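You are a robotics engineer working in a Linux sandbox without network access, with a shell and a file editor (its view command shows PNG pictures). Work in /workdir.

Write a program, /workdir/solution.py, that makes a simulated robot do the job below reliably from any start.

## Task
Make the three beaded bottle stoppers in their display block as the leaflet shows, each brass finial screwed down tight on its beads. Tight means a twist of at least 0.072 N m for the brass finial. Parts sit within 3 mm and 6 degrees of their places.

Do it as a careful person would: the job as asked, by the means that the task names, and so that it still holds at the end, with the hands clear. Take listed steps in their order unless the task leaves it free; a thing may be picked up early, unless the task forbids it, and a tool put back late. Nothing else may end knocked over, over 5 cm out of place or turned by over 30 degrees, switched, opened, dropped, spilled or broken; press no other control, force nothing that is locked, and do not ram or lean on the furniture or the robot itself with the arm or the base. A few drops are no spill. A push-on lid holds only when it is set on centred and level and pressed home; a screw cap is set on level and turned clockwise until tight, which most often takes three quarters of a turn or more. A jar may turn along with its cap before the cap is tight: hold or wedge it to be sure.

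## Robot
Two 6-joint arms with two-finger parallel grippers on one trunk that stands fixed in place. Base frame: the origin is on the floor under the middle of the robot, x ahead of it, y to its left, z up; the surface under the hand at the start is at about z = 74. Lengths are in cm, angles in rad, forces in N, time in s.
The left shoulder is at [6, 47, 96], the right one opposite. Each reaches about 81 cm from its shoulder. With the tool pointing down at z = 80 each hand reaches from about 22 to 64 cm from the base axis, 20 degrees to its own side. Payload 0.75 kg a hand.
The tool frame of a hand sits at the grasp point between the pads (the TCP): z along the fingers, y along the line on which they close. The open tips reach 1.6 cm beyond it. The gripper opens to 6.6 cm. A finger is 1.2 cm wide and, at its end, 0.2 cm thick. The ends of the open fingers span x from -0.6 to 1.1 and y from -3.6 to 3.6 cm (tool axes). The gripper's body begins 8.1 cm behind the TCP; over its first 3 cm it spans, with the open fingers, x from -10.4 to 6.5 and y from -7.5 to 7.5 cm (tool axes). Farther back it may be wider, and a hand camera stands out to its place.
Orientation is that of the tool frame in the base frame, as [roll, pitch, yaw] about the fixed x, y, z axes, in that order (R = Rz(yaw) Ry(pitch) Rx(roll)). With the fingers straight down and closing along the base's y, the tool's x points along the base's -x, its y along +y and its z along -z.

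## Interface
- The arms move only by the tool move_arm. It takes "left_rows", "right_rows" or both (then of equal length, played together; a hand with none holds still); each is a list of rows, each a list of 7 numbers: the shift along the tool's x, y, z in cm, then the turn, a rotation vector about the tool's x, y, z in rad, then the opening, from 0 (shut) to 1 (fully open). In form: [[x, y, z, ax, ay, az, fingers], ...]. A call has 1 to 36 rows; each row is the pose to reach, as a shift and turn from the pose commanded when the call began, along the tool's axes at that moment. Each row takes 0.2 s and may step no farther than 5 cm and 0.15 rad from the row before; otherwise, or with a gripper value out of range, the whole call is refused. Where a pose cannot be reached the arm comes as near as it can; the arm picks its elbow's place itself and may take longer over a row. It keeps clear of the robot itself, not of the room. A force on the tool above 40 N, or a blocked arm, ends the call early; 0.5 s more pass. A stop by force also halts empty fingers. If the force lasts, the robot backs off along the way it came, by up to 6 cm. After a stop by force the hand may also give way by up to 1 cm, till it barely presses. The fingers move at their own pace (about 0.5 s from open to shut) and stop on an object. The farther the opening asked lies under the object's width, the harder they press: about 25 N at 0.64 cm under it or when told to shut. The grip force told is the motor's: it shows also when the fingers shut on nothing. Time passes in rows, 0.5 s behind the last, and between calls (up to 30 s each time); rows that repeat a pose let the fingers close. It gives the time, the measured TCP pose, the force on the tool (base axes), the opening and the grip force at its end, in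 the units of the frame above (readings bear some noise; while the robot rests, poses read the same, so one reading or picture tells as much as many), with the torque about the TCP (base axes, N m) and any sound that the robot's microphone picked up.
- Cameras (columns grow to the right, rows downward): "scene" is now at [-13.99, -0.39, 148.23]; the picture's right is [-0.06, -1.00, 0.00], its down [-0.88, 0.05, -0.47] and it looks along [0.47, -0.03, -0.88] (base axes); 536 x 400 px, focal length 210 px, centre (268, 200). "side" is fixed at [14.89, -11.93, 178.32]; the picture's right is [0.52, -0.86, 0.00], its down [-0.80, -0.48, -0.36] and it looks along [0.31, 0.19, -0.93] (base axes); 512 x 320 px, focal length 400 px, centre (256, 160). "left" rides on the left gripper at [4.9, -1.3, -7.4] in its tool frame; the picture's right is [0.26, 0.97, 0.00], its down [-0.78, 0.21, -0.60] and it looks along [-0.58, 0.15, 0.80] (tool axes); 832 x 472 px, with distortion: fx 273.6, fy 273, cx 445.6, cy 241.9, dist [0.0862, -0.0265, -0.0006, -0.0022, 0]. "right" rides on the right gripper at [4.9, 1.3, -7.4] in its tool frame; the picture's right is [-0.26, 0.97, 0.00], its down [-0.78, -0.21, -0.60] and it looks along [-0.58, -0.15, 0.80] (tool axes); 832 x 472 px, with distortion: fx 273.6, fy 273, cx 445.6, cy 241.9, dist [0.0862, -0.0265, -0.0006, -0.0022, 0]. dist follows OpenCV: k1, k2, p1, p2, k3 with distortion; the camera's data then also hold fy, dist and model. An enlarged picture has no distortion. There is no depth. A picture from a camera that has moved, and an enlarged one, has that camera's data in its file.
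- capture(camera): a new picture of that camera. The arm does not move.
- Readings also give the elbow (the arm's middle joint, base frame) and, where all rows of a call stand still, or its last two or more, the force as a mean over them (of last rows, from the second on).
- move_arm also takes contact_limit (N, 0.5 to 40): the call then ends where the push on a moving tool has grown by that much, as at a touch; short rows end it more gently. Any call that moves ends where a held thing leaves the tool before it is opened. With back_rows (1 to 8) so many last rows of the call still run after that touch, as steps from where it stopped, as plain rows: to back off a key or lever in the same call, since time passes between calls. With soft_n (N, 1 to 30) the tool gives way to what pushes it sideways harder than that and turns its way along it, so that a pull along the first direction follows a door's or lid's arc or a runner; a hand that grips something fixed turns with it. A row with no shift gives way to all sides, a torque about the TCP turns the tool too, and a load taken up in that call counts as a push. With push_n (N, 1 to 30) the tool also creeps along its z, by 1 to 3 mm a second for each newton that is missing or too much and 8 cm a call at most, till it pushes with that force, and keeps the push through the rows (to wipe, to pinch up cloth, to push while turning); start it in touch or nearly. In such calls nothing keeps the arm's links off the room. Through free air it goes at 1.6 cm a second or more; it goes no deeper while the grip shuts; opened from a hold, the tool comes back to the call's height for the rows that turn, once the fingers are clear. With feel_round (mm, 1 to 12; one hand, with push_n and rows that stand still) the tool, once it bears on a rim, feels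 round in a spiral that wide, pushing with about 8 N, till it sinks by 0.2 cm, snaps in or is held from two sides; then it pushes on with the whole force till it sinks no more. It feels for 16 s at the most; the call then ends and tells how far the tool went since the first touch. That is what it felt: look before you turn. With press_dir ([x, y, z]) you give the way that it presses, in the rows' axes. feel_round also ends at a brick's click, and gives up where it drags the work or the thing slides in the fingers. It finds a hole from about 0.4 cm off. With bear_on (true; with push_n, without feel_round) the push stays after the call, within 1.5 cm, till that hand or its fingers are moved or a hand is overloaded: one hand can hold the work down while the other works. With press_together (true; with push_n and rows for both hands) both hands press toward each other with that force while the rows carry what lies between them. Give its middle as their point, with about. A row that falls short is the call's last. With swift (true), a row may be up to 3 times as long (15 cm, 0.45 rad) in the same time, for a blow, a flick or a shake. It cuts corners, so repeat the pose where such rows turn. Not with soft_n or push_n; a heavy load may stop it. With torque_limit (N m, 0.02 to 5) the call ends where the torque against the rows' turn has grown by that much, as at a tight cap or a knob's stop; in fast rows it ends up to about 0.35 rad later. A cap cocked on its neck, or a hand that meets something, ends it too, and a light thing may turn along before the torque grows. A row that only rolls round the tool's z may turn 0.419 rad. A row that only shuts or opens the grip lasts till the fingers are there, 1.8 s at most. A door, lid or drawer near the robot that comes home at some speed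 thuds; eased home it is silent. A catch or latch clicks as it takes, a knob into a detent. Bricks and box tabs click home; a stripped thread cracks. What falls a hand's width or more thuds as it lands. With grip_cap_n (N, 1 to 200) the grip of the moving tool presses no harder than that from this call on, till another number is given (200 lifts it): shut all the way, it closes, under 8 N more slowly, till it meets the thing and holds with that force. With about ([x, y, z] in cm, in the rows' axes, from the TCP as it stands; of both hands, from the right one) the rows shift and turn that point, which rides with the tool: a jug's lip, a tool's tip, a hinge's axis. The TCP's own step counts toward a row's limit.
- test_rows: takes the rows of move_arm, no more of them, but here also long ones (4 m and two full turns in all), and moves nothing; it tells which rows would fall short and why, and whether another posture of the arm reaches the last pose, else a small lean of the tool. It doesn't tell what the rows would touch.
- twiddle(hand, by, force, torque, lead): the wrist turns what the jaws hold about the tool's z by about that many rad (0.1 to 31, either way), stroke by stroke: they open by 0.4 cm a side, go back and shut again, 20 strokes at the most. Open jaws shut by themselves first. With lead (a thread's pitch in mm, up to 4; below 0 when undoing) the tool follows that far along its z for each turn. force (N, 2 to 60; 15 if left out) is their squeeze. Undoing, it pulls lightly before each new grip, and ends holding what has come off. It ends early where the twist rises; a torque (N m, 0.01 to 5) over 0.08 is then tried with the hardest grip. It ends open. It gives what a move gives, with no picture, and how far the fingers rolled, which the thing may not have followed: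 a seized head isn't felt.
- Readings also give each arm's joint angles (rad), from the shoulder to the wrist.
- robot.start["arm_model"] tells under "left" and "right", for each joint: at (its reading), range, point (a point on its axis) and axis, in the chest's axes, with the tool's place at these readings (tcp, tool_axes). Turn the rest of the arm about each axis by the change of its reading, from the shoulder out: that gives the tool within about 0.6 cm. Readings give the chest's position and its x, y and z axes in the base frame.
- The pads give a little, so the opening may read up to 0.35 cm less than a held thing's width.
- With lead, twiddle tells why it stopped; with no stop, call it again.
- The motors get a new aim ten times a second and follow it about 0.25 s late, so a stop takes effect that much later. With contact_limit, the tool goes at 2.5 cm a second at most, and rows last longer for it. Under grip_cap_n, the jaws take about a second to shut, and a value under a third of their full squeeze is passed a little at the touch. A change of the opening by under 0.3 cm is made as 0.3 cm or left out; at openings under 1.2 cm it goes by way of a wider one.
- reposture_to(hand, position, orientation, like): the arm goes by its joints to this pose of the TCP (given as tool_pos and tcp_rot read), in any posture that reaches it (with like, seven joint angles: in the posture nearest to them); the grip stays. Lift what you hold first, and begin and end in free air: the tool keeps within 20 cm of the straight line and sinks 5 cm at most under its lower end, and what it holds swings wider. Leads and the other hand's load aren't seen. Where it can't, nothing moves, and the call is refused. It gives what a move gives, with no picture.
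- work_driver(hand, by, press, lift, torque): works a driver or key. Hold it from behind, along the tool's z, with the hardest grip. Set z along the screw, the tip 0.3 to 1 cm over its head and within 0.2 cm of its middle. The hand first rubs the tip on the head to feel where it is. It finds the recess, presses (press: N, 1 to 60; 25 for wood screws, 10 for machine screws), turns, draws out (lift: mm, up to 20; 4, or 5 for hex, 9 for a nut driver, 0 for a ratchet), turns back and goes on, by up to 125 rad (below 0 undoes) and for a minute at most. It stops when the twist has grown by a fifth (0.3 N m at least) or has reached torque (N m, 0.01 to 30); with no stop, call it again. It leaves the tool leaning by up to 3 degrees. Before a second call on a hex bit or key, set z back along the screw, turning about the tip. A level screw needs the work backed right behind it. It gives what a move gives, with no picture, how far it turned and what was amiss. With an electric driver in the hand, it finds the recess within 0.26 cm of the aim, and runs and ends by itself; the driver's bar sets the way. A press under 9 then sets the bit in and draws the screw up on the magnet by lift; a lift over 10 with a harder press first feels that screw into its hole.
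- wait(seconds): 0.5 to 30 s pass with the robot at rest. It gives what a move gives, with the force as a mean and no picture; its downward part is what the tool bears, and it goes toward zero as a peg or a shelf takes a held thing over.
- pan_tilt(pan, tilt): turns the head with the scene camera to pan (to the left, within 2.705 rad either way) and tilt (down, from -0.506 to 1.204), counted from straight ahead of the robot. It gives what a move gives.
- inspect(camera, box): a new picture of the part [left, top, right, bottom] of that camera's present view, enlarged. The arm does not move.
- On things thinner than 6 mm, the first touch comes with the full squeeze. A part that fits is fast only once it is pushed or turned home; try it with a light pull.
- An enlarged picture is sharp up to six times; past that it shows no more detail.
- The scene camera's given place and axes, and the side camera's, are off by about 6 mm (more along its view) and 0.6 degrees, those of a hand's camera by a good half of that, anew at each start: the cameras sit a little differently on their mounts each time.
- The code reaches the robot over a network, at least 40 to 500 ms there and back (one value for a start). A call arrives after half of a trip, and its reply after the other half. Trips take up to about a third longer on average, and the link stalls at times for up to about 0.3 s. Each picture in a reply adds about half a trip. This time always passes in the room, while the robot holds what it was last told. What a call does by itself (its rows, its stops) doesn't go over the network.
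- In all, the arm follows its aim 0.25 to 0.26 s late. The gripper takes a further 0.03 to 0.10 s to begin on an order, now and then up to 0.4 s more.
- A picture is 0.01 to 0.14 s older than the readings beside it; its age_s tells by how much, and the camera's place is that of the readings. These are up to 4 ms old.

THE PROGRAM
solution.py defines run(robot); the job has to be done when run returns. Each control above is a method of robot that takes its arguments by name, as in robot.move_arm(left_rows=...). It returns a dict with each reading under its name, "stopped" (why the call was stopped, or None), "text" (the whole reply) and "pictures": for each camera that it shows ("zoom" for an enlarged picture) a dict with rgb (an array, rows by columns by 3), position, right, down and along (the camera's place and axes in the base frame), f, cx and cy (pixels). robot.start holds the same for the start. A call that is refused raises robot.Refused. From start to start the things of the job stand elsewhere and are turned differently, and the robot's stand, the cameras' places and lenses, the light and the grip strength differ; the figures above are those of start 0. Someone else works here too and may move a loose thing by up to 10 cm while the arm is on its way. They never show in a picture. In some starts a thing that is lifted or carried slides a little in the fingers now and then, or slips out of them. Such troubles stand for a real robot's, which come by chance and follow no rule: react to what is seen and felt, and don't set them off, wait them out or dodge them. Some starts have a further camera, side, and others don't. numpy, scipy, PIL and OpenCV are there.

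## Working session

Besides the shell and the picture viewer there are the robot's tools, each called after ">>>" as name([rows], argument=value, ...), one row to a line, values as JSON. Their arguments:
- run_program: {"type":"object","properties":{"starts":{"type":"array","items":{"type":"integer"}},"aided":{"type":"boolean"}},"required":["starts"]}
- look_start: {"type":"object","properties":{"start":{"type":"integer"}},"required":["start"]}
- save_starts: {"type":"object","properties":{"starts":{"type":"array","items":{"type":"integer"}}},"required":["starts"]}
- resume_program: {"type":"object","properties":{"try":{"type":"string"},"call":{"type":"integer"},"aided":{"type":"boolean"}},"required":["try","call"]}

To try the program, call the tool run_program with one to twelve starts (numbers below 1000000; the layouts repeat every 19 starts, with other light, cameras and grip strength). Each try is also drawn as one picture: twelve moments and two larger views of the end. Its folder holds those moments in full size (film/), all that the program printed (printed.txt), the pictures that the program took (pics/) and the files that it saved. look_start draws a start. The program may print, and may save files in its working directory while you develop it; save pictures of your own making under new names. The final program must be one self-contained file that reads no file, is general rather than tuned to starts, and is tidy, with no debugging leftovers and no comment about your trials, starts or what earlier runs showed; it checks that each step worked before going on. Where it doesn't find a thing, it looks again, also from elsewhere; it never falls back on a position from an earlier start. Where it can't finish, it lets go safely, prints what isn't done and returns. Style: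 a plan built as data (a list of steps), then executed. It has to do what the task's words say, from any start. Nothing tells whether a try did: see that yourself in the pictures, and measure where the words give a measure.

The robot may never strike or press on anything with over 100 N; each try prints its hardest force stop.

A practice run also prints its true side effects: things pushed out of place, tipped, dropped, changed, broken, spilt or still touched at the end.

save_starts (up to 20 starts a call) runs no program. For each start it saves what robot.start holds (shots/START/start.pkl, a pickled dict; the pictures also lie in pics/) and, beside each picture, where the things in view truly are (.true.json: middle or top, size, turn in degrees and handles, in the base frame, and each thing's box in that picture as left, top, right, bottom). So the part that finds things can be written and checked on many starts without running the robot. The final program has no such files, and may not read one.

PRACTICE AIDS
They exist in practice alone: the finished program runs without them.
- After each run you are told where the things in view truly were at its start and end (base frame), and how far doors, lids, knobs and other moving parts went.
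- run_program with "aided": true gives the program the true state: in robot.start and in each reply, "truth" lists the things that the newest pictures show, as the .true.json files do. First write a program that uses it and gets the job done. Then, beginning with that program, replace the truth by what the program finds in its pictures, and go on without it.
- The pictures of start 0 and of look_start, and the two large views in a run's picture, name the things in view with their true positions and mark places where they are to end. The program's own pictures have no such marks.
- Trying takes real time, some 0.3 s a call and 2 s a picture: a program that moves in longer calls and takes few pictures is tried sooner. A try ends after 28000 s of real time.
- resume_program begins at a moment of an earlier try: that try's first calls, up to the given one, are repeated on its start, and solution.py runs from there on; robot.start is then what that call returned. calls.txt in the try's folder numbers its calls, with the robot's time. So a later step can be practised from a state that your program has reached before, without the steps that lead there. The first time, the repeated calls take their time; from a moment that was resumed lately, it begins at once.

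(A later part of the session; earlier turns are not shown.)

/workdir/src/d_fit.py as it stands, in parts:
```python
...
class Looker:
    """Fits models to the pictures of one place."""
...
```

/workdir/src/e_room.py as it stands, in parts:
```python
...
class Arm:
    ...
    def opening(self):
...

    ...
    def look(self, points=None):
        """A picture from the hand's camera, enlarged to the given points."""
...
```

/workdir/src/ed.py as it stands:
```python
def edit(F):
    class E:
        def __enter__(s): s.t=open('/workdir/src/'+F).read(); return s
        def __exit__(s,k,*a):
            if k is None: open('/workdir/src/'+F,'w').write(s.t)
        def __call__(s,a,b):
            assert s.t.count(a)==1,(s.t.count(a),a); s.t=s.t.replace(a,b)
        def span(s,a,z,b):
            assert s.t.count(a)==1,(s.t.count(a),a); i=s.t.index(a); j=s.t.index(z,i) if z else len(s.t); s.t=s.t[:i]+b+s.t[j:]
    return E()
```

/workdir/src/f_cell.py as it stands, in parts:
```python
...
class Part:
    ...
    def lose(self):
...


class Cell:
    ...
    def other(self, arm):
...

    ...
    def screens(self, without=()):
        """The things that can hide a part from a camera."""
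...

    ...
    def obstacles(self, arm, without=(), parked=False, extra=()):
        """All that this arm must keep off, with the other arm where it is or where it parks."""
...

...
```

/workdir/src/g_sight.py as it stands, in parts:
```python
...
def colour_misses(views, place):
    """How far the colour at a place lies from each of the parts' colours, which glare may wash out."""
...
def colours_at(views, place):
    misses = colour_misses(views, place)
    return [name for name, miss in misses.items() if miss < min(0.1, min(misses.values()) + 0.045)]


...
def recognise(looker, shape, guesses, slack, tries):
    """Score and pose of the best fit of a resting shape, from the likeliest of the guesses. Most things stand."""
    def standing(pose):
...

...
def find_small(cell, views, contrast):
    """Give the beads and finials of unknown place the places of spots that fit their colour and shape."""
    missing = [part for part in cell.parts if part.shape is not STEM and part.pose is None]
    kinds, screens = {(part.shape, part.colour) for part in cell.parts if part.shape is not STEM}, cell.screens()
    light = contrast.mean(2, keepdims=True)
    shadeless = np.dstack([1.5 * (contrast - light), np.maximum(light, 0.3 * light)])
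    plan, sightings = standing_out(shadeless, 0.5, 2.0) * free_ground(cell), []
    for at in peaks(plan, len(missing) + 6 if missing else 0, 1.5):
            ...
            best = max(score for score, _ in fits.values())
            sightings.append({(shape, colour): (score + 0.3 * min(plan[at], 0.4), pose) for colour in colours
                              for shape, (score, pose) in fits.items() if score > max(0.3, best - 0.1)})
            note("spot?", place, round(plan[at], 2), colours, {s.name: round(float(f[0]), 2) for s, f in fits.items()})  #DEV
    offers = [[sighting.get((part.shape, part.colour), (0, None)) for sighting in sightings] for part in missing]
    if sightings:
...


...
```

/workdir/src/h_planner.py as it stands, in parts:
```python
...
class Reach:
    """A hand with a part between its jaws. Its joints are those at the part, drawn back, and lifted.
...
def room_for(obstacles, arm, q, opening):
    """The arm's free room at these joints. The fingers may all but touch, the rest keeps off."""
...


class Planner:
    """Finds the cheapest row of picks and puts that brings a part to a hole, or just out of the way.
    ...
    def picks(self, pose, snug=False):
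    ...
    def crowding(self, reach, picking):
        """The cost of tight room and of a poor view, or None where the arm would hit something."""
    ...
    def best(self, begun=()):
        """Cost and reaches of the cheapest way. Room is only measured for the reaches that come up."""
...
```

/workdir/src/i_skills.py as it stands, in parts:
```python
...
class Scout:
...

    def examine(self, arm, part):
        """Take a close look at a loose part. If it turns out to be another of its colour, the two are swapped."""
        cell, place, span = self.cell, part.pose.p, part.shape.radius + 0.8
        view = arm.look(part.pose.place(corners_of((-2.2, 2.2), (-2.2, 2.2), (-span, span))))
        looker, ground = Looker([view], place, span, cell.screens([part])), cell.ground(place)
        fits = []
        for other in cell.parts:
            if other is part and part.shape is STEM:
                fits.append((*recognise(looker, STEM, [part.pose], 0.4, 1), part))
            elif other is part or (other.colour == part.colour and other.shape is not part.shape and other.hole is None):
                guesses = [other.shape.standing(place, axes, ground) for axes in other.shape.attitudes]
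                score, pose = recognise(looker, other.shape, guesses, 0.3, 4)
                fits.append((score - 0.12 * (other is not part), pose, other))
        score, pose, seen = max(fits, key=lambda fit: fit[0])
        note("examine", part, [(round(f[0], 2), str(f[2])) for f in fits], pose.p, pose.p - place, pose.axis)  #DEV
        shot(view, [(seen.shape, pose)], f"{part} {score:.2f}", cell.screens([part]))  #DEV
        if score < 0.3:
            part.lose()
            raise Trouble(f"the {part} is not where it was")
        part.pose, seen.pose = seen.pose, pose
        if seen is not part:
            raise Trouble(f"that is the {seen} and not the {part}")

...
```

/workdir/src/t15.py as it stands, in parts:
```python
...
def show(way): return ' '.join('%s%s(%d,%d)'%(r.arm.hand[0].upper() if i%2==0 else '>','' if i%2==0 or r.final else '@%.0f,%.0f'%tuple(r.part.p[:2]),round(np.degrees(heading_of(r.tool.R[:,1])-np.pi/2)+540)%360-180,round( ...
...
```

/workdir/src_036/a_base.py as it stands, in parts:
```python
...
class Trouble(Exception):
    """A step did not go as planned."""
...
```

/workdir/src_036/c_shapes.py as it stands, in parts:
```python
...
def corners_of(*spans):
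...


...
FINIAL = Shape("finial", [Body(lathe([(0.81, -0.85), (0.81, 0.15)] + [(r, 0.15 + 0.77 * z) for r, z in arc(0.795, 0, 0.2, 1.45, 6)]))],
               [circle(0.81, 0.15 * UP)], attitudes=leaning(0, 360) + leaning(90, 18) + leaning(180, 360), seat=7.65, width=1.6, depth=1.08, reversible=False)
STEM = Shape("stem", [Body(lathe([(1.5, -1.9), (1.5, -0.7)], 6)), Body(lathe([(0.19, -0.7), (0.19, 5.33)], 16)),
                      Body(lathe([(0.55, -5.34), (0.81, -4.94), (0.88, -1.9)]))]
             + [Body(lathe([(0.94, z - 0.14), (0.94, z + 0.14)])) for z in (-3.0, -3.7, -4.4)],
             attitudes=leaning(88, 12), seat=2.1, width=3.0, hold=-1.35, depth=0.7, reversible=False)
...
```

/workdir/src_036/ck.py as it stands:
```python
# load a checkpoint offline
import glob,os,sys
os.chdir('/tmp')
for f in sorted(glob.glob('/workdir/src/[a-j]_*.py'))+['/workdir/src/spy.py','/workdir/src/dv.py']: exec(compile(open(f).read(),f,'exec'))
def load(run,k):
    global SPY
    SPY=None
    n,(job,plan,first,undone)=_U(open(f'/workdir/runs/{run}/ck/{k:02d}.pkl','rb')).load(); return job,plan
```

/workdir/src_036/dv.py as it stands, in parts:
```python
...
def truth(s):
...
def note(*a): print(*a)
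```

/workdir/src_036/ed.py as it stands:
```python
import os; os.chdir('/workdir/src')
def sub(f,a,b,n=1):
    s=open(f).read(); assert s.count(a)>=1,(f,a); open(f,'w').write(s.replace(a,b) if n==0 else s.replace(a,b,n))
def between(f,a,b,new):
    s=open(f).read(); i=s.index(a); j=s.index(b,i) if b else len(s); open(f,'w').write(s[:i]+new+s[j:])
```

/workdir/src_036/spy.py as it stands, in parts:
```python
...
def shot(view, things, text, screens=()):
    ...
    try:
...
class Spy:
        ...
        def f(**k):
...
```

```bash
cd /workdir/src; cat > /tmp/e.py <<'E'
exec(open('/workdir/src/ed.py').read())
with edit('g_sight.py') as e:
    e('miss < min(0.1, min(misses.values()) + 0.045)]','miss < min(0.08, min(misses.values()) + 0.04)]')
    e('''            sightings.append({(shape, colour): (score + 0.3 * min(plan[at], 0.4), pose) for colour in colours
                              for shape, (score, pose) in fits.items() if score > max(0.3, best - 0.1)})
''','''            sightings.append({(shape, colour): (score + 0.3 * min(plan[at], 0.4) - 2 * miss, pose)
                              for shape, (score, pose) in fits.items() if score > max(0.3, best - 0.1)
                              for colour, miss in colour_misses(near, pose.p).items() if colour in colours})
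''')
with edit('i_skills.py') as e:
    e.span('    def examine(self, arm, part):','        part.pose, seen.pose = seen.pose, pose','''    def examine(self, arm, part):
        """Take a close look at a loose part. If it turns out to be another one, the two swap places."""
        cell, place, span = self.cell, part.pose.p, part.shape.radius + 0.8
        view = arm.look(part.pose.place(corners_of((-2.2, 2.2), (-2.2, 2.2), (-span, span))))
        looker, ground = Looker([view], place, span, cell.screens([part])), cell.ground(place)
        if part.shape is STEM:
            sightings = [(*recognise(looker, STEM, [part.pose], 0.4, 1), part)]
        else:
            colours = colours_at([view], place) + [part.colour]
            rivals = [other for other in cell.parts if other.hole is None and other.colour in colours]
            fits = {shape: recognise(looker, shape, [shape.standing(place, axes, ground) for axes in shape.attitudes], 0.3, 4)
                    for shape in {other.shape for other in rivals}}
            sightings = [(score - 2 * max(colour_misses([view], pose.p)[other.colour] - 0.02, 0) - 0.12 * (other is not part),
                          pose, other) for other in rivals for score, pose in [fits[other.shape]]]
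        score, pose, seen = max(sightings, key=lambda sighting: sighting[0])
        note("examine", part, [(round(f[0], 2), str(f[2])) for f in sightings], pose.p, pose.p - place, pose.axis)  #DEV
        shot(view, [(seen.shape, pose)], f"{part} {score:.2f}", cell.screens([part]))  #DEV
        if score < 0.3:
            part.lose()
            raise Trouble(f"the {part} is not where it was")
''')
E
python3 /tmp/e.py; cat > t42.py <<'E'
exec(open('/workdir/src/ck.py').read())
job,plan=load('038_start74',17); cell=job.cell
print(cell.board.p,cell.board.R[:,0],[(t['name'],t['centre'],t['yaw'],t['tilt']) for t in truth(74) if 'finial' in t['name'] or 'board' in t['name']])
part=[p for p in cell.parts if p.shape is FINIAL and p.hole is None][0]; print(part.pose)
P=Planner(cell,part,2); print(P.spots)
for snug in (0,1):
  for r in filter(Reach.solve,P.picks(part.pose,snug)):
    arm=r.arm; rooms=[room_for(P.obstacles[arm],arm,q,r.opening(FINIAL)) for q in r.joints]
    if min(rooms)>-.6: print(snug,show([r]),np.array(rooms),P.crowding(r,True))
t=time.time(); c,w=P.best(); print(c,w and show(w),time.time()-t)
E
python3 t42.py; grep "  way " ../runs/038_start74/log.txt | grep finial; grep "make room" -A3 ../runs/038_start74/log.txt
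```

```text
[45.54  1.02 75.15] [1.   0.01 0.  ] [('beige project board', [45.5, 1.0, 75.1], -90.0, 0), ('brass finial', [43.0, -35.6, 76.1], -46.0, 0), ('brass finial', [46.1, -39.9, 74.8], -170.0, 88), ('brass finial', [54.7, -35.6, 76.1], -5.0, 0)]
Pose(p=array([ 55.09, -35.25,  75.73]), R=array([[-1.,  0.,  0.],
       [ 0.,  1.,  0.],
       [-0.,  0., -1.]]))
[[ 34.32 -26.1   75.15]
 [ 34.18 -12.6   75.15]
 [ 34.06  -0.6   75.15]
 [ 33.93  11.4   75.15]
 [ 33.77  26.4   75.15]]
0 R(-180,-30) [-0.02  2.    2.  ] None
0 R(-180,-25) [-0.  2.  2.] None
0 R(-180,-20) [0.02 2.   2.  ] 0.0
0 R(-180,-15) [0.05 2.   2.  ] 0.0
0 R(-180,-10) [0.08 2.   2.  ] 0.0
0 R(-150,-35) [-0.04  2.    2.  ] None
0 R(-150,-30) [-0.02  2.    2.  ] None
0 R(-150,-25) [-0.  2.  2.] None
0 R(-150,-20) [0.02 2.   2.  ] 0.0
0 R(-150,-15) [0.05 2.   2.  ] 0.0
0 R(-150,-10) [0.08 2.   2.  ] 0.0
0 R(-150,-5) [0.11 2.   2.  ] 0.0
0 R(-150,0) [0.15 2.   2.  ] 0.0
0 R(-150,5) [0.12 2.   2.  ] 0.0
0 R(-150,10) [0.09 2.   2.  ] 0.0
0 R(-150,15) [0.06 2.   2.  ] 0.0
0 R(-150,20) [0.04 2.   2.  ] 0.0
0 R(-135,-35) [-0.04  2.    2.  ] None
0 R(-135,-30) [-0.02  2.    2.  ] None
0 R(-135,-25) [-0.  2.  2.] None
0 R(-135,-20) [0.02 2.   2.  ] 0.0
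0 R(-135,-15) [0.05 2.   2.  ] 0.0
0 R(-135,-10) [0.08 2.   2.  ] 0.0
0 R(-135,-5) [0.11 2.   2.  ] 0.0
0 R(-135,0) [0.15 2.   2.  ] 0.0
0 R(-135,5) [0.12 2.   2.  ] 0.0
0 R(-135,10) [0.09 2.   2.  ] 0.0
0 R(-135,15) [0.06 2.   2.  ] 0.0
0 R(-135,20) [0.04 2.   2.  ] 0.0
0 R(-135,25) [0.02 2.   2.  ] 0.0
0 R(-120,-35) [-0.04  2.    2.  ] None
0 R(-120,-30) [-0.02  2.    2.  ] None
0 R(-120,-25) [-0.  2.  2.] None
0 R(-120,-20) [0.02 2.   2.  ] 0.0
0 R(-120,-15) [0.05 2.   2.  ] 0.0
0 R(-120,-10) [0.08 2.   2.  ] 0.0
0 R(-120,-5) [0.11 2.   2.  ] 0.0
0 R(-120,0) [0.15 2.   2.  ] 0.0
0 R(-120,5) [0.12 2.   2.  ] 0.0
0 R(-120,10) [0.09 2.   2.  ] 0.0
0 R(-120,15) [0.06 2.   2.  ] 0.0
0 R(-120,20) [0.04 2.   2.  ] 0.0
0 R(-120,25) [0.02 2.   2.  ] 0.0
0 R(-120,30) [0. 2. 2.] 0.0
0 R(-105,-35) [-0.04  2.    2.  ] None
0 R(-105,-30) [-0.02  2.    2.  ] None
0 R(-105,-25) [-0.  2.  2.] None
0 R(-105,-20) [0.02 2.   2.  ] 0.0
0 R(-105,-15) [0.05 2.   2.  ] 0.0
0 R(-105,-10) [0.08 2.   2.  ] 0.0
0 R(-105,-5) [0.11 2.   2.  ] 0.0
0 R(-105,0) [0.15 2.   2.  ] 0.0
0 R(-105,5) [0.12 2.   2.  ] 0.0
0 R(-105,10) [0.09 2.   2.  ] 0.0
0 R(-105,15) [0.06 2.   2.  ] 0.0
0 R(-105,20) [0.04 2.   2.  ] 0.0
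0 R(-105,25) [0.02 2.   2.  ] 0.0
0 R(-105,30) [0. 2. 2.] 0.0
0 R(-105,35) [-0.01  2.    2.  ] None
0 R(-90,-35) [-0.04  2.    2.  ] None
0 R(-90,-30) [-0.02  2.    2.  ] None
0 R(-90,-25) [-0.  2.  2.] None
0 R(-90,-20) [0.02 2.   2.  ] 0.0
0 R(-90,-15) [0.05 2.   2.  ] 0.0
0 R(-90,-10) [0.08 2.   2.  ] 0.0
0 R(-90,-5) [0.11 2.   2.  ] 0.0
0 R(-90,0) [0.15 2.   2.  ] 0.0
0 R(-90,5) [0.12 2.   2.  ] 0.0
0 R(-90,10) [0.09 2.   2.  ] 0.0
0 R(-90,15) [0.06 2.   2.  ] 0.0
0 R(-90,20) [0.04 2.   2.  ] 0.0
0 R(-90,25) [0.02 2.   2.  ] 0.0
0 R(-90,30) [0. 2. 2.] 0.0
0 R(-90,35) [-0.01  2.    2.  ] None
0 R(-90,40) [-0.01  1.91  2.  ] None
0 R(-90,45) [-0.02  1.57  2.  ] None
0 R(-75,-35) [-0.04  2.    2.  ] None
0 R(-75,-30) [-0.02  2.    2.  ] None
0 R(-75,-25) [-0.  2.  2.] None
0 R(-75,-20) [0.02 2.   2.  ] 0.0
0 R(-75,-15) [0.05 2.   2.  ] 0.0
0 R(-75,-10) [0.08 2.   2.  ] 0.0
0 R(-75,-5) [0.11 2.   2.  ] 0.0
0 R(-75,0) [0.15 2.   2.  ] 0.0
0 R(-75,5) [0.12 2.   2.  ] 0.0
0 R(-75,10) [0.09 2.   2.  ] 0.0
0 R(-75,15) [0.06 2.   2.  ] 0.0
0 R(-75,20) [0.04 2.   2.  ] 0.0
0 R(-75,25) [0.02 2.   2.  ] 0.0
0 R(-75,30) [0. 2. 2.] 0.0
0 R(-75,35) [-0.01  2.    2.  ] None
0 R(-75,40) [-0.01  1.77  2.  ] None
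0 R(-75,45) [-0.02  1.44  2.  ] None
0 R(-60,-35) [-0.04  2.    2.  ] None
0 R(-60,-30) [-0.02  2.    2.  ] None
0 R(-60,-25) [-0.  2.  2.] None
0 R(-60,-20) [0.02 2.   2.  ] 0.0
0 R(-60,-15) [0.05 2.   2.  ] 0.0
0 R(-60,-10) [0.08 2.   2.  ] 0.0
0 R(-60,-5) [0.11 2.   2.  ] 0.0
0 R(-60,0) [0.15 2.   2.  ] 0.0
0 R(-60,5) [0.12 2.   2.  ] 0.0
0 R(-60,10) [0.09 2.   2.  ] 0.0
0 R(-60,15) [0.06 2.   2.  ] 0.0
0 R(-60,20) [0.04 2.   2.  ] 0.0
0 R(-60,25) [0.02 2.   2.  ] 0.0
0 R(-60,30) [0. 2. 2.] 0.0
0 R(-60,35) [-0.01  1.94  2.  ] None
0 R(-60,40) [-0.01  1.66  2.  ] None
0 R(-60,45) [-0.02  1.37  2.  ] None
0 R(-60,50) [-0.6   1.05  2.  ] None
0 R(-45,-35) [-0.04  2.    2.  ] None
0 R(-45,-30) [-0.02  2.    2.  ] None
0 R(-45,-25) [-0.  2.  2.] None
0 R(-45,-20) [0.02 2.   2.  ] 0.0
0 R(-45,-15) [0.05 2.   2.  ] 0.0
0 R(-45,-10) [0.08 2.   2.  ] 0.0
0 R(-45,-5) [0.11 2.   2.  ] 0.0
0 R(-45,0) [0.15 2.   2.  ] 0.0
0 R(-45,5) [0.12 2.   2.  ] 0.0
0 R(-45,10) [0.09 2.   2.  ] 0.0
0 R(-45,15) [0.06 2.   2.  ] 0.0
0 R(-45,20) [0.04 2.   2.  ] 0.0
0 R(-45,25) [0.02 2.   2.  ] 0.0
0 R(-45,30) [0. 2. 2.] 0.0
0 R(-45,35) [-0.01  1.96  2.  ] None
0 R(-45,40) [-0.01  1.7   2.  ] None
0 R(-45,45) [-0.02  1.42  2.  ] None
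0 R(-45,50) [-0.39  1.11  2.  ] None
0 R(-30,-25) [-0.  2.  2.] None
0 R(-30,-20) [0.02 2.   2.  ] 0.0
0 R(-30,-15) [0.05 2.   2.  ] 0.0
0 R(-30,-10) [0.08 2.   2.  ] 0.0
0 R(-30,-5) [0.11 2.   2.  ] 0.0
0 R(-30,0) [0.15 2.   2.  ] 0.0
0 R(-30,5) [0.12 2.   2.  ] 0.0
0 R(-30,10) [0.09 2.   2.  ] 0.0
0 R(-30,15) [0.06 2.   2.  ] 0.0
0 R(-30,20) [0.04 2.   2.  ] 0.0
0 R(-30,25) [0.02 2.   2.  ] 0.0
0 R(-30,30) [0. 2. 2.] 0.0
0 R(-30,35) [-0.01  2.    2.  ] None
0 R(-30,40) [-0.01  1.87  2.  ] None
0 R(-30,45) [-0.02  1.59  2.  ] None
0 R(-30,50) [-0.34  1.3   2.  ] None
0 R(-15,-20) [0.02 2.   2.  ] 0.0
0 R(-15,-15) [0.05 2.   2.  ] 0.0
0 R(-15,-10) [0.08 2.   2.  ] 0.0
0 R(-15,-5) [0.11 2.   2.  ] 0.0
0 R(-15,0) [0.15 2.   2.  ] 0.0
0 R(-15,5) [0.12 2.   2.  ] 0.0
0 R(-15,10) [0.09 2.   2.  ] 0.0
0 R(-15,15) [0.06 2.   2.  ] 0.0
0 R(-15,20) [0.04 2.   2.  ] 0.0
0 R(-15,25) [0.02 2.   2.  ] 0.0
0 R(-15,30) [0. 2. 2.] 0.0
0 R(-15,35) [-0.01  2.    2.  ] None
0 R(-15,40) [-0.01  2.    2.  ] None
0 R(-15,45) [-0.02  1.95  2.  ] None
0 R(-15,50) [-0.01  1.66  2.  ] None
0 R(0,-20) [0.02 2.   2.  ] 0.0
0 R(0,-15) [0.05 2.   2.  ] 0.0
0 R(0,-10) [0.08 2.   2.  ] 0.0
0 R(0,-5) [0.11 2.   2.  ] 0.0
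0 R(0,0) [0.15 2.   2.  ] 0.0
0 R(0,5) [0.12 2.   2.  ] 0.0
0 R(0,10) [0.09 2.   2.  ] 0.0
0 R(0,15) [0.06 2.   2.  ] 0.0
0 R(0,20) [0.04 2.   2.  ] 0.0
0 R(0,25) [0.02 2.   2.  ] 0.0
0 R(0,30) [0. 2. 2.] 0.0
0 R(0,40) [-0.01  2.    2.  ] None
0 R(0,45) [-0.02  2.    2.  ] None
0 R(0,50) [-0.01  2.    2.  ] None
0 R(15,-20) [0.02 1.99 2.  ] 0.0
0 R(15,-15) [0.05 2.   2.  ] 0.0
0 R(15,-10) [0.08 2.   2.  ] 0.0
0 R(15,-5) [0.11 2.   2.  ] 0.0
0 R(15,0) [0.15 2.   2.  ] 0.0
0 R(15,5) [0.12 2.   2.  ] 0.0
0 R(15,10) [0.09 2.   2.  ] 0.0
0 R(15,15) [0.06 2.   2.  ] 0.0
0 R(15,20) [0.04 2.   2.  ] 0.0
0 R(15,25) [0.02 2.   2.  ] 0.0
0 R(15,45) [-0.02  2.    2.  ] None
0 R(15,50) [-0.01  2.    2.  ] None
0 R(30,-20) [0.02 1.66 2.  ] 0.0
0 R(30,-15) [0.05 2.   2.  ] 0.0
0 R(30,-10) [0.08 2.   2.  ] 0.0
0 R(30,-5) [0.11 2.   2.  ] 0.0
0 R(30,0) [0.15 2.   2.  ] 0.0
0 R(30,5) [0.12 2.   2.  ] 0.0
0 R(30,10) [0.09 2.   2.  ] 0.0
0 R(30,15) [0.06 2.   2.  ] 0.0
0 R(30,20) [0.04 2.   2.  ] 0.0
0 R(30,25) [0.02 2.   2.  ] 0.0
0 R(30,30) [0. 2. 2.] 0.0
0 R(30,35) [-0.01  2.    2.  ] None
0 R(30,40) [-0.01  2.    2.  ] None
0 R(30,45) [-0.02  2.    2.  ] None
0 R(30,50) [-0.01  2.    2.  ] None
0 R(45,-25) [-0.    1.15  2.  ] None
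0 R(45,-20) [0.02 2.   2.  ] 0.0
0 R(45,-15) [0.05 2.   2.  ] 0.0
0 R(45,-10) [0.08 2.   2.  ] 0.0
0 R(45,-5) [0.11 2.   2.  ] 0.0
0 R(45,0) [0.15 2.   2.  ] 0.0
0 R(45,5) [0.12 2.   2.  ] 0.0
0 R(45,10) [0.09 2.   2.  ] 0.0
0 R(45,15) [0.06 2.   2.  ] 0.0
0 R(45,20) [0.04 2.   2.  ] 0.0
0 R(45,25) [0.02 2.   2.  ] 0.0
0 R(45,30) [0. 2. 2.] 0.0
0 R(45,35) [-0.01  2.    2.  ] None
0 R(45,40) [-0.01  2.    2.  ] None
0 R(45,45) [-0.02  2.    2.  ] None
0 R(45,50) [-0.01  2.    2.  ] None
0 R(60,-25) [-0.  2.  2.] None
0 R(60,-20) [0.02 2.   2.  ] 0.0
0 R(60,-15) [0.05 2.   2.  ] 0.0
0 R(60,-10) [0.08 2.   2.  ] 0.0
0 R(60,-5) [0.11 2.   2.  ] 0.0
0 R(60,0) [0.15 2.   2.  ] 0.0
0 R(60,5) [0.12 2.   2.  ] 0.0
0 R(60,10) [0.09 2.   2.  ] 0.0
0 R(60,15) [0.06 2.   2.  ] 0.0
0 R(60,20) [0.04 2.   2.  ] 0.0
0 R(60,25) [0.02 2.   2.  ] 0.0
0 R(60,30) [0. 2. 2.] 0.0
0 R(60,35) [-0.01  2.    2.  ] None
0 R(60,40) [-0.01  2.    2.  ] None
0 R(60,45) [-0.02  2.    2.  ] None
0 R(60,50) [-0.01  2.    2.  ] None
0 R(75,-35) [-0.04  1.94  2.  ] None
0 R(75,-30) [-0.02  2.    2.  ] None
0 R(75,-25) [-0.  2.  2.] None
0 R(75,-20) [0.02 2.   2.  ] 0.0
0 R(75,-15) [0.05 2.   2.  ] 0.0
0 R(75,-10) [0.08 2.   2.  ] 0.0
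0 R(75,-5) [0.11 2.   2.  ] 0.0
0 R(75,0) [0.15 2.   2.  ] 0.0
0 R(75,5) [0.12 2.   2.  ] 0.0
0 R(75,10) [0.09 2.   2.  ] 0.0
0 R(75,15) [0.06 2.   2.  ] 0.0
0 R(75,20) [0.04 2.   2.  ] 0.0
0 R(75,25) [0.02 2.   2.  ] 0.0
0 R(75,30) [0. 2. 2.] 0.0
0 R(75,35) [-0.01  2.    2.  ] None
0 R(75,40) [-0.01  2.    2.  ] None
0 R(75,45) [-0.02  2.    2.  ] None
0 R(75,50) [-0.01  2.    2.  ] None
0 R(90,-35) [-0.04  2.    2.  ] None
0 R(90,-30) [-0.02  2.    2.  ] None
0 R(90,-25) [-0.  2.  2.] None
0 R(90,-20) [0.02 2.   2.  ] 0.0
0 R(90,-15) [0.05 2.   2.  ] 0.0
0 R(90,-10) [0.08 2.   2.  ] 0.0
0 R(90,-5) [0.11 2.   2.  ] 0.0
0 R(90,0) [0.15 2.   2.  ] 0.0
0 R(90,5) [0.12 2.   2.  ] 0.0
0 R(90,10) [0.09 2.   2.  ] 0.0
0 R(90,15) [0.06 2.   2.  ] 0.0
0 R(90,20) [0.04 2.   2.  ] 0.0
0 R(90,25) [0.02 2.   2.  ] 0.0
0 R(90,30) [0. 2. 2.] 0.0
0 R(90,35) [-0.01  2.    2.  ] None
0 R(90,40) [-0.01  2.    2.  ] None
0 R(90,45) [-0.02  2.    2.  ] None
0 R(90,50) [-0.01  2.    2.  ] None
0 R(105,-35) [-0.04  1.98  2.  ] None
0 R(105,-30) [-0.02  2.    2.  ] None
0 R(105,-25) [-0.  2.  2.] None
0 R(105,-20) [0.02 2.   2.  ] 0.0
0 R(105,-15) [0.05 2.   2.  ] 0.0
0 R(105,-10) [0.08 2.   2.  ] 0.0
0 R(105,-5) [0.11 2.   2.  ] 0.0
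0 R(105,0) [0.15 2.   2.  ] 0.0
0 R(105,5) [0.12 2.   2.  ] 0.0
0 R(105,10) [0.09 2.   2.  ] 0.0
0 R(105,15) [0.06 2.   2.  ] 0.0
0 R(105,20) [0.04 2.   2.  ] 0.0
0 R(105,25) [0.02 2.   2.  ] 0.0
0 R(105,30) [0. 2. 2.] 0.0
0 R(105,35) [-0.01  2.    2.  ] None
0 R(105,40) [-0.01  2.    2.  ] None
0 R(105,45) [-0.02  2.    2.  ] None
0 R(105,50) [-0.01  2.    2.  ] None
0 R(120,-35) [-0.04  1.86  2.  ] None
0 R(120,-30) [-0.02  2.    2.  ] None
0 R(120,-25) [-0.  2.  2.] None
0 R(120,-20) [0.02 2.   2.  ] 0.0
0 R(120,-15) [0.05 2.   2.  ] 0.0
0 R(120,-10) [0.08 2.   2.  ] 0.0
0 R(120,-5) [0.11 2.   2.  ] 0.0
0 R(120,0) [0.15 2.   2.  ] 0.0
0 R(120,5) [0.12 2.   2.  ] 0.0
0 R(120,10) [0.09 2.   2.  ] 0.0
0 R(120,15) [0.06 2.   2.  ] 0.0
0 R(120,20) [0.04 2.   2.  ] 0.0
0 R(120,25) [0.02 2.   2.  ] 0.0
0 R(120,30) [0. 2. 2.] 0.0
0 R(120,35) [-0.01  2.    2.  ] None
0 R(120,40) [-0.01  2.    2.  ] None
0 R(120,45) [-0.02  2.    2.  ] None
0 R(135,-35) [-0.04  1.89  2.  ] None
0 R(135,-30) [-0.02  2.    2.  ] None
0 R(135,-25) [-0.  2.  2.] None
0 R(135,-20) [0.02 2.   2.  ] 0.0
0 R(135,-15) [0.05 2.   2.  ] 0.0
0 R(135,-10) [0.08 2.   2.  ] 0.0
0 R(135,-5) [0.11 2.   2.  ] 0.0
0 R(135,0) [0.15 2.   2.  ] 0.0
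0 R(135,5) [0.12 2.   2.  ] 0.0
0 R(135,10) [0.09 2.   2.  ] 0.0
0 R(135,15) [0.06 2.   2.  ] 0.0
0 R(135,20) [0.04 2.   2.  ] 0.0
0 R(135,25) [0.02 2.   2.  ] 0.0
0 R(135,30) [0. 2. 2.] 0.0
0 R(135,35) [-0.01  2.    2.  ] None
0 R(150,-35) [-0.04  2.    2.  ] None
0 R(150,-30) [-0.02  2.    2.  ] None
0 R(150,-25) [-0.  2.  2.] None
0 R(150,-20) [0.02 2.   2.  ] 0.0
0 R(150,-15) [0.05 2.   2.  ] 0.0
0 R(150,-10) [0.08 2.   2.  ] 0.0
0 R(150,-5) [0.11 2.   2.  ] 0.0
0 R(150,0) [0.15 2.   2.  ] 0.0
0 R(150,5) [0.12 2.   2.  ] 0.0
0 R(150,10) [0.09 2.   2.  ] 0.0
0 R(150,15) [0.06 2.   2.  ] 0.0
0 R(150,20) [0.04 2.   2.  ] 0.0
0 R(150,25) [0.02 2.   2.  ] 0.0
0 R(165,-35) [-0.04  2.    2.  ] None
0 R(165,-30) [-0.02  2.    2.  ] None
0 R(165,-25) [-0.  2.  2.] None
0 R(165,-20) [0.02 2.   2.  ] 0.0
0 R(165,-15) [0.05 2.   2.  ] 0.0
0 R(165,-10) [0.08 2.   2.  ] 0.0
0 R(165,-5) [0.11 2.   2.  ] 0.0
0 R(165,0) [0.15 2.   2.  ] 0.0
0 R(165,5) [0.12 2.   2.  ] 0.0
0 R(165,10) [0.09 2.   2.  ] 0.0
0 R(165,15) [0.06 2.   2.  ] 0.0
0 R(165,20) [0.04 2.   2.  ] 0.0
0 R(165,25) [0.02 2.   2.  ] 0.0
1 R(-180,-30)snug [0.35 2.   2.  ] 0.0
1 R(-180,-25)snug [0.37 2.   2.  ] 0.0
1 R(-180,-20)snug [0.39 2.   2.  ] 0.0
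1 R(-180,-15)snug [0.42 2.   2.  ] 0.0
1 R(-180,-10)snug [0.45 2.   2.  ] 0.0
1 R(-150,-35)snug [0.33 2.   2.  ] 0.0
1 R(-150,-30)snug [0.35 2.   2.  ] 0.0
1 R(-150,-25)snug [0.37 2.   2.  ] 0.0
1 R(-150,-20)snug [0.39 2.   2.  ] 0.0
1 R(-150,-15)snug [0.42 2.   2.  ] 0.0
1 R(-150,-10)snug [0.45 2.   2.  ] 0.0
1 R(-150,-5)snug [0.48 2.   2.  ] 0.0
1 R(-150,0)snug [0.52 2.   2.  ] 0.0
1 R(-150,5)snug [0.49 2.   2.  ] 0.0
1 R(-150,10)snug [0.46 2.   2.  ] 0.0
1 R(-150,15)snug [0.43 2.   2.  ] 0.0
1 R(-150,20)snug [0.41 2.   2.  ] 0.0
1 R(-135,-35)snug [0.33 2.   2.  ] 0.0
1 R(-135,-30)snug [0.35 2.   2.  ] 0.0
1 R(-135,-25)snug [0.37 2.   2.  ] 0.0
1 R(-135,-20)snug [0.39 2.   2.  ] 0.0
1 R(-135,-15)snug [0.42 2.   2.  ] 0.0
1 R(-135,-10)snug [0.45 2.   2.  ] 0.0
1 R(-135,-5)snug [0.48 2.   2.  ] 0.0
1 R(-135,0)snug [0.52 2.   2.  ] 0.0
1 R(-135,5)snug [0.49 2.   2.  ] 0.0
1 R(-135,10)snug [0.46 2.   2.  ] 0.0
1 R(-135,15)snug [0.43 2.   2.  ] 0.0
1 R(-135,20)snug [0.41 2.   2.  ] 0.0
1 R(-135,25)snug [0.39 2.   2.  ] 0.0
1 R(-120,-35)snug [0.33 2.   2.  ] 0.0
1 R(-120,-30)snug [0.35 2.   2.  ] 0.0
1 R(-120,-25)snug [0.37 2.   2.  ] 0.0
1 R(-120,-20)snug [0.39 2.   2.  ] 0.0
1 R(-120,-15)snug [0.42 2.   2.  ] 0.0
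1 R(-120,-10)snug [0.45 2.   2.  ] 0.0
1 R(-120,-5)snug [0.48 2.   2.  ] 0.0
1 R(-120,0)snug [0.52 2.   2.  ] 0.0
1 R(-120,5)snug [0.49 2.   2.  ] 0.0
1 R(-120,10)snug [0.46 2.   2.  ] 0.0
1 R(-120,15)snug [0.43 2.   2.  ] 0.0
1 R(-120,20)snug [0.41 2.   2.  ] 0.0
1 R(-120,25)snug [0.39 2.   2.  ] 0.0
1 R(-120,30)snug [0.37 2.   2.  ] 0.0
1 R(-105,-35)snug [0.33 2.   2.  ] 0.0
1 R(-105,-30)snug [0.35 2.   2.  ] 0.0
1 R(-105,-25)snug [0.37 2.   2.  ] 0.0
1 R(-105,-20)snug [0.39 2.   2.  ] 0.0
1 R(-105,-15)snug [0.42 2.   2.  ] 0.0
1 R(-105,-10)snug [0.45 2.   2.  ] 0.0
1 R(-105,-5)snug [0.48 2.   2.  ] 0.0
1 R(-105,0)snug [0.52 2.   2.  ] 0.0
1 R(-105,5)snug [0.49 2.   2.  ] 0.0
1 R(-105,10)snug [0.46 2.   2.  ] 0.0
1 R(-105,15)snug [0.43 2.   2.  ] 0.0
1 R(-105,20)snug [0.41 2.   2.  ] 0.0
1 R(-105,25)snug [0.39 2.   2.  ] 0.0
1 R(-105,30)snug [0.37 2.   2.  ] 0.0
1 R(-105,35)snug [0.36 2.   2.  ] 0.0
1 R(-90,-35)snug [0.33 2.   2.  ] 0.0
1 R(-90,-30)snug [0.35 2.   2.  ] 0.0
1 R(-90,-25)snug [0.37 2.   2.  ] 0.0
1 R(-90,-20)snug [0.39 2.   2.  ] 0.0
1 R(-90,-15)snug [0.42 2.   2.  ] 0.0
1 R(-90,-10)snug [0.45 2.   2.  ] 0.0
1 R(-90,-5)snug [0.48 2.   2.  ] 0.0
1 R(-90,0)snug [0.52 2.   2.  ] 0.0
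1 R(-90,5)snug [0.49 2.   2.  ] 0.0
1 R(-90,10)snug [0.46 2.   2.  ] 0.0
1 R(-90,15)snug [0.43 2.   2.  ] 0.0
1 R(-90,20)snug [0.41 2.   2.  ] 0.0
1 R(-90,25)snug [0.39 2.   2.  ] 0.0
1 R(-90,30)snug [0.37 2.   2.  ] 0.0
1 R(-90,35)snug [0.36 2.   2.  ] 0.0
1 R(-90,40)snug [0.36 2.   2.  ] 0.0
1 R(-90,45)snug [0.35 1.89 2.  ] 0.0
1 R(-90,50)snug [-0.35  1.56  2.  ] 2.3544285575830197
1 R(-75,-35)snug [0.33 2.   2.  ] 0.0
1 R(-75,-30)snug [0.35 2.   2.  ] 0.0
1 R(-75,-25)snug [0.37 2.   2.  ] 0.0
1 R(-75,-20)snug [0.39 2.   2.  ] 0.0
1 R(-75,-15)snug [0.42 2.   2.  ] 0.0
1 R(-75,-10)snug [0.45 2.   2.  ] 0.0
1 R(-75,-5)snug [0.48 2.   2.  ] 0.0
1 R(-75,0)snug [0.52 2.   2.  ] 0.0
1 R(-75,5)snug [0.49 2.   2.  ] 0.0
1 R(-75,10)snug [0.46 2.   2.  ] 0.0
1 R(-75,15)snug [0.43 2.   2.  ] 0.0
1 R(-75,20)snug [0.41 2.   2.  ] 0.0
1 R(-75,25)snug [0.39 2.   2.  ] 0.0
1 R(-75,30)snug [0.37 2.   2.  ] 0.0
1 R(-75,35)snug [0.36 2.   2.  ] 0.0
1 R(-75,40)snug [0.36 2.   2.  ] 0.0
1 R(-75,45)snug [0.35 1.77 2.  ] 0.0
1 R(-75,50)snug [-0.34  1.44  2.  ] 2.344788189305669
1 R(-60,-35)snug [0.33 2.   2.  ] 0.0
1 R(-60,-30)snug [0.35 2.   2.  ] 0.0
1 R(-60,-25)snug [0.37 2.   2.  ] 0.0
1 R(-60,-20)snug [0.39 2.   2.  ] 0.0
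1 R(-60,-15)snug [0.42 2.   2.  ] 0.0
1 R(-60,-10)snug [0.45 2.   2.  ] 0.0
1 R(-60,-5)snug [0.48 2.   2.  ] 0.0
1 R(-60,0)snug [0.52 2.   2.  ] 0.0
1 R(-60,5)snug [0.49 2.   2.  ] 0.0
1 R(-60,10)snug [0.46 2.   2.  ] 0.0
1 R(-60,15)snug [0.43 2.   2.  ] 0.0
1 R(-60,20)snug [0.41 2.   2.  ] 0.0
1 R(-60,25)snug [0.39 2.   2.  ] 0.0
1 R(-60,30)snug [0.37 2.   2.  ] 0.0
1 R(-60,35)snug [0.36 2.   2.  ] 0.0
1 R(-60,40)snug [0.36 2.   2.  ] 0.0
1 R(-60,45)snug [0.35 1.74 2.  ] 0.0
1 R(-60,50)snug [-0.24  1.44  2.  ] 1.9422477026350509
1 R(-45,-35)snug [0.33 2.   2.  ] 0.0
1 R(-45,-30)snug [0.35 2.   2.  ] 0.0
1 R(-45,-25)snug [0.37 2.   2.  ] 0.0
1 R(-45,-20)snug [0.39 2.   2.  ] 0.0
1 R(-45,-15)snug [0.42 2.   2.  ] 0.0
1 R(-45,-10)snug [0.45 2.   2.  ] 0.0
1 R(-45,-5)snug [0.48 2.   2.  ] 0.0
1 R(-45,0)snug [0.52 2.   2.  ] 0.0
1 R(-45,5)snug [0.49 2.   2.  ] 0.0
1 R(-45,10)snug [0.46 2.   2.  ] 0.0
1 R(-45,15)snug [0.43 2.   2.  ] 0.0
1 R(-45,20)snug [0.41 2.   2.  ] 0.0
1 R(-45,25)snug [0.39 2.   2.  ] 0.0
1 R(-45,30)snug [0.37 2.   2.  ] 0.0
1 R(-45,35)snug [0.36 2.   2.  ] 0.0
1 R(-45,40)snug [0.36 2.   2.  ] 0.0
1 R(-45,45)snug [0.35 1.82 2.  ] 0.0
1 R(-45,50)snug [-0.08  1.51  2.  ] 1.3241766222438445
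1 R(-30,-25)snug [0.37 2.   2.  ] 0.0
1 R(-30,-20)snug [0.39 2.   2.  ] 0.0
1 R(-30,-15)snug [0.42 2.   2.  ] 0.0
1 R(-30,-10)snug [0.45 2.   2.  ] 0.0
1 R(-30,-5)snug [0.48 2.   2.  ] 0.0
1 R(-30,0)snug [0.52 2.   2.  ] 0.0
1 R(-30,5)snug [0.49 2.   2.  ] 0.0
1 R(-30,10)snug [0.46 2.   2.  ] 0.0
1 R(-30,15)snug [0.43 2.   2.  ] 0.0
1 R(-30,20)snug [0.41 2.   2.  ] 0.0
1 R(-30,25)snug [0.39 2.   2.  ] 0.0
1 R(-30,30)snug [0.37 2.   2.  ] 0.0
1 R(-30,35)snug [0.36 2.   2.  ] 0.0
1 R(-30,40)snug [0.36 2.   2.  ] 0.0
1 R(-30,45)snug [0.35 2.   2.  ] 0.0
1 R(-30,50)snug [-0.03  1.71  2.  ] 1.1530238538308388
1 R(-15,-20)snug [0.39 2.   2.  ] 0.0
1 R(-15,-15)snug [0.42 2.   2.  ] 0.0
1 R(-15,-10)snug [0.45 2.   2.  ] 0.0
1 R(-15,-5)snug [0.48 2.   2.  ] 0.0
1 R(-15,0)snug [0.52 2.   2.  ] 0.0
1 R(-15,5)snug [0.49 2.   2.  ] 0.0
1 R(-15,10)snug [0.46 2.   2.  ] 0.0
1 R(-15,15)snug [0.43 2.   2.  ] 0.0
1 R(-15,20)snug [0.41 2.   2.  ] 0.0
1 R(-15,25)snug [0.39 2.   2.  ] 0.0
1 R(-15,30)snug [0.37 2.   2.  ] 0.0
1 R(-15,35)snug [0.36 2.   2.  ] 0.0
1 R(-15,40)snug [0.36 2.   2.  ] 0.0
1 R(-15,45)snug [0.35 2.   2.  ] 0.0
1 R(-15,50)snug [0.36 2.   2.  ] 0.0
1 R(0,-20)snug [0.39 2.   2.  ] 0.0
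1 R(0,-15)snug [0.42 2.   2.  ] 0.0
1 R(0,-10)snug [0.45 2.   2.  ] 0.0
1 R(0,-5)snug [0.48 2.   2.  ] 0.0
1 R(0,0)snug [0.52 2.   2.  ] 0.0
1 R(0,5)snug [0.49 2.   2.  ] 0.0
1 R(0,10)snug [0.46 2.   2.  ] 0.0
1 R(0,15)snug [0.43 2.   2.  ] 0.0
1 R(0,20)snug [0.41 2.   2.  ] 0.0
1 R(0,25)snug [0.39 2.   2.  ] 0.0
1 R(0,30)snug [0.37 2.   2.  ] 0.0
1 R(0,40)snug [0.36 2.   2.  ] 0.0
1 R(0,45)snug [0.35 2.   2.  ] 0.0
1 R(0,50)snug [0.36 2.   2.  ] 0.0
1 R(15,-20)snug [0.39 2.   2.  ] 0.0
1 R(15,-15)snug [0.42 2.   2.  ] 0.0
1 R(15,-10)snug [0.45 2.   2.  ] 0.0
1 R(15,-5)snug [0.48 2.   2.  ] 0.0
1 R(15,0)snug [0.52 2.   2.  ] 0.0
1 R(15,5)snug [0.49 2.   2.  ] 0.0
1 R(15,10)snug [0.46 2.   2.  ] 0.0
1 R(15,15)snug [0.43 2.   2.  ] 0.0
1 R(15,20)snug [0.41 2.   2.  ] 0.0
1 R(15,25)snug [0.39 2.   2.  ] 0.0
1 R(15,45)snug [0.35 2.   2.  ] 0.0
1 R(15,50)snug [0.36 2.   2.  ] 0.0
1 R(30,-20)snug [0.39 1.81 2.  ] 0.0
1 R(30,-15)snug [0.42 2.   2.  ] 0.0
1 R(30,-10)snug [0.45 2.   2.  ] 0.0
1 R(30,-5)snug [0.48 2.   2.  ] 0.0
1 R(30,0)snug [0.52 2.   2.  ] 0.0
1 R(30,5)snug [0.49 2.   2.  ] 0.0
1 R(30,10)snug [0.46 2.   2.  ] 0.0
1 R(30,15)snug [0.43 2.   2.  ] 0.0
1 R(30,20)snug [0.41 2.   2.  ] 0.0
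1 R(30,25)snug [0.39 2.   2.  ] 0.0
1 R(30,30)snug [0.37 2.   2.  ] 0.0
1 R(30,35)snug [0.36 2.   2.  ] 0.0
1 R(30,40)snug [0.36 2.   2.  ] 0.0
1 R(30,45)snug [0.35 2.   2.  ] 0.0
1 R(30,50)snug [0.36 2.   2.  ] 0.0
1 R(45,-25)snug [0.37 1.34 2.  ] 0.0
1 R(45,-20)snug [0.39 2.   2.  ] 0.0
1 R(45,-15)snug [0.42 2.   2.  ] 0.0
1 R(45,-10)snug [0.45 2.   2.  ] 0.0
1 R(45,-5)snug [0.48 2.   2.  ] 0.0
1 R(45,0)snug [0.52 2.   2.  ] 0.0
1 R(45,5)snug [0.49 2.   2.  ] 0.0
1 R(45,10)snug [0.46 2.   2.  ] 0.0
1 R(45,15)snug [0.43 2.   2.  ] 0.0
1 R(45,20)snug [0.41 2.   2.  ] 0.0
1 R(45,25)snug [0.39 2.   2.  ] 0.0
1 R(45,30)snug [0.37 2.   2.  ] 0.0
1 R(45,35)snug [0.36 2.   2.  ] 0.0
1 R(45,40)snug [0.36 2.   2.  ] 0.0
1 R(45,45)snug [0.35 2.   2.  ] 0.0
1 R(45,50)snug [0.36 2.   2.  ] 0.0
1 R(60,-30)snug [0.35 2.   2.  ] 0.0
1 R(60,-25)snug [0.37 2.   2.  ] 0.0
1 R(60,-20)snug [0.39 2.   2.  ] 0.0
1 R(60,-15)snug [0.42 2.   2.  ] 0.0
1 R(60,-10)snug [0.45 2.   2.  ] 0.0
1 R(60,-5)snug [0.48 2.   2.  ] 0.0
1 R(60,0)snug [0.52 2.   2.  ] 0.0
1 R(60,5)snug [0.49 2.   2.  ] 0.0
1 R(60,10)snug [0.46 2.   2.  ] 0.0
1 R(60,15)snug [0.43 2.   2.  ] 0.0
1 R(60,20)snug [0.41 2.   2.  ] 0.0
1 R(60,25)snug [0.39 2.   2.  ] 0.0
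1 R(60,30)snug [0.37 2.   2.  ] 0.0
1 R(60,35)snug [0.36 2.   2.  ] 0.0
1 R(60,40)snug [0.36 2.   2.  ] 0.0
1 R(60,45)snug [0.35 2.   2.  ] 0.0
1 R(60,50)snug [0.36 2.   2.  ] 0.0
1 R(75,-35)snug [0.33 2.   2.  ] 0.0
1 R(75,-30)snug [0.35 2.   2.  ] 0.0
1 R(75,-25)snug [0.37 2.   2.  ] 0.0
1 R(75,-20)snug [0.39 2.   2.  ] 0.0
1 R(75,-15)snug [0.42 2.   2.  ] 0.0
1 R(75,-10)snug [0.45 2.   2.  ] 0.0
1 R(75,-5)snug [0.48 2.   2.  ] 0.0
1 R(75,0)snug [0.52 2.   2.  ] 0.0
1 R(75,5)snug [0.49 2.   2.  ] 0.0
1 R(75,10)snug [0.46 2.   2.  ] 0.0
1 R(75,15)snug [0.43 2.   2.  ] 0.0
1 R(75,20)snug [0.41 2.   2.  ] 0.0
1 R(75,25)snug [0.39 2.   2.  ] 0.0
1 R(75,30)snug [0.37 2.   2.  ] 0.0
1 R(75,35)snug [0.36 2.   2.  ] 0.0
1 R(75,40)snug [0.36 2.   2.  ] 0.0
1 R(75,45)snug [0.35 2.   2.  ] 0.0
1 R(75,50)snug [0.36 2.   2.  ] 0.0
1 R(90,-35)snug [0.33 2.   2.  ] 0.0
1 R(90,-30)snug [0.35 2.   2.  ] 0.0
1 R(90,-25)snug [0.37 2.   2.  ] 0.0
1 R(90,-20)snug [0.39 2.   2.  ] 0.0
1 R(90,-15)snug [0.42 2.   2.  ] 0.0
1 R(90,-10)snug [0.45 2.   2.  ] 0.0
1 R(90,-5)snug [0.48 2.   2.  ] 0.0
1 R(90,0)snug [0.52 2.   2.  ] 0.0
1 R(90,5)snug [0.49 2.   2.  ] 0.0
1 R(90,10)snug [0.46 2.   2.  ] 0.0
1 R(90,15)snug [0.43 2.   2.  ] 0.0
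1 R(90,20)snug [0.41 2.   2.  ] 0.0
1 R(90,25)snug [0.39 2.   2.  ] 0.0
1 R(90,30)snug [0.37 2.   2.  ] 0.0
1 R(90,35)snug [0.36 2.   2.  ] 0.0
1 R(90,40)snug [0.36 2.   2.  ] 0.0
1 R(90,45)snug [0.35 2.   2.  ] 0.0
1 R(90,50)snug [0.36 2.   2.  ] 0.0
1 R(105,-35)snug [0.33 2.   2.  ] 0.0
1 R(105,-30)snug [0.35 2.   2.  ] 0.0
1 R(105,-25)snug [0.37 2.   2.  ] 0.0
1 R(105,-20)snug [0.39 2.   2.  ] 0.0
1 R(105,-15)snug [0.42 2.   2.  ] 0.0
1 R(105,-10)snug [0.45 2.   2.  ] 0.0
1 R(105,-5)snug [0.48 2.   2.  ] 0.0
1 R(105,0)snug [0.52 2.   2.  ] 0.0
1 R(105,5)snug [0.49 2.   2.  ] 0.0
1 R(105,10)snug [0.46 2.   2.  ] 0.0
1 R(105,15)snug [0.43 2.   2.  ] 0.0
1 R(105,20)snug [0.41 2.   2.  ] 0.0
1 R(105,25)snug [0.39 2.   2.  ] 0.0
1 R(105,30)snug [0.37 2.   2.  ] 0.0
1 R(105,35)snug [0.36 2.   2.  ] 0.0
1 R(105,40)snug [0.36 2.   2.  ] 0.0
1 R(105,45)snug [0.35 2.   2.  ] 0.0
1 R(105,50)snug [0.36 2.   2.  ] 0.0
1 R(120,-35)snug [0.33 2.   2.  ] 0.0
1 R(120,-30)snug [0.35 2.   2.  ] 0.0
1 R(120,-25)snug [0.37 2.   2.  ] 0.0
1 R(120,-20)snug [0.39 2.   2.  ] 0.0
1 R(120,-15)snug [0.42 2.   2.  ] 0.0
1 R(120,-10)snug [0.45 2.   2.  ] 0.0
1 R(120,-5)snug [0.48 2.   2.  ] 0.0
1 R(120,0)snug [0.52 2.   2.  ] 0.0
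1 R(120,5)snug [0.49 2.   2.  ] 0.0
1 R(120,10)snug [0.46 2.   2.  ] 0.0
1 R(120,15)snug [0.43 2.   2.  ] 0.0
1 R(120,20)snug [0.41 2.   2.  ] 0.0
1 R(120,25)snug [0.39 2.   2.  ] 0.0
1 R(120,30)snug [0.37 2.   2.  ] 0.0
1 R(120,35)snug [0.36 2.   2.  ] 0.0
1 R(120,40)snug [0.36 2.   2.  ] 0.0
1 R(120,45)snug [0.35 2.   2.  ] 0.0
1 R(135,-35)snug [0.33 2.   2.  ] 0.0
1 R(135,-30)snug [0.35 2.   2.  ] 0.0
1 R(135,-25)snug [0.37 2.   2.  ] 0.0
1 R(135,-20)snug [0.39 2.   2.  ] 0.0
1 R(135,-15)snug [0.42 2.   2.  ] 0.0
1 R(135,-10)snug [0.45 2.   2.  ] 0.0
1 R(135,-5)snug [0.48 2.   2.  ] 0.0
1 R(135,0)snug [0.52 2.   2.  ] 0.0
1 R(135,5)snug [0.49 2.   2.  ] 0.0
1 R(135,10)snug [0.46 2.   2.  ] 0.0
1 R(135,15)snug [0.43 2.   2.  ] 0.0
1 R(135,20)snug [0.41 2.   2.  ] 0.0
1 R(135,25)snug [0.39 2.   2.  ] 0.0
1 R(135,30)snug [0.37 2.   2.  ] 0.0
1 R(135,35)snug [0.36 2.   2.  ] 0.0
1 R(150,-35)snug [0.33 2.   2.  ] 0.0
1 R(150,-30)snug [0.35 2.   2.  ] 0.0
1 R(150,-25)snug [0.37 2.   2.  ] 0.0
1 R(150,-20)snug [0.39 2.   2.  ] 0.0
1 R(150,-15)snug [0.42 2.   2.  ] 0.0
1 R(150,-10)snug [0.45 2.   2.  ] 0.0
1 R(150,-5)snug [0.48 2.   2.  ] 0.0
1 R(150,0)snug [0.52 2.   2.  ] 0.0
1 R(150,5)snug [0.49 2.   2.  ] 0.0
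1 R(150,10)snug [0.46 2.   2.  ] 0.0
1 R(150,15)snug [0.43 2.   2.  ] 0.0
1 R(150,20)snug [0.41 2.   2.  ] 0.0
1 R(150,25)snug [0.39 2.   2.  ] 0.0
1 R(165,-35)snug [0.33 2.   2.  ] 0.0
1 R(165,-30)snug [0.35 2.   2.  ] 0.0
1 R(165,-25)snug [0.37 2.   2.  ] 0.0
1 R(165,-20)snug [0.39 2.   2.  ] 0.0
1 R(165,-15)snug [0.42 2.   2.  ] 0.0
1 R(165,-10)snug [0.45 2.   2.  ] 0.0
1 R(165,-5)snug [0.48 2.   2.  ] 0.0
1 R(165,0)snug [0.52 2.   2.  ] 0.0
1 R(165,5)snug [0.49 2.   2.  ] 0.0
1 R(165,10)snug [0.46 2.   2.  ] 0.0
1 R(165,15)snug [0.43 2.   2.  ] 0.0
1 R(165,20)snug [0.41 2.   2.  ] 0.0
1 R(165,25)snug [0.39 2.   2.  ] 0.0
inf None 3.7607622146606445
  84  118.6 ==== STEP 0 make room cpu 67
  84  118.6 way brass finial R(96,30)snug >(60,30)
  87  154.9 examine brass finial [(0.7, 'brass finial')] [ 46.57 -39.67  74.83] [-0.08 -0.03 -0.04] [ 0.06 -1.    0.  ]
  87  154.9 way brass finial R(93,30) >(60,30)
```

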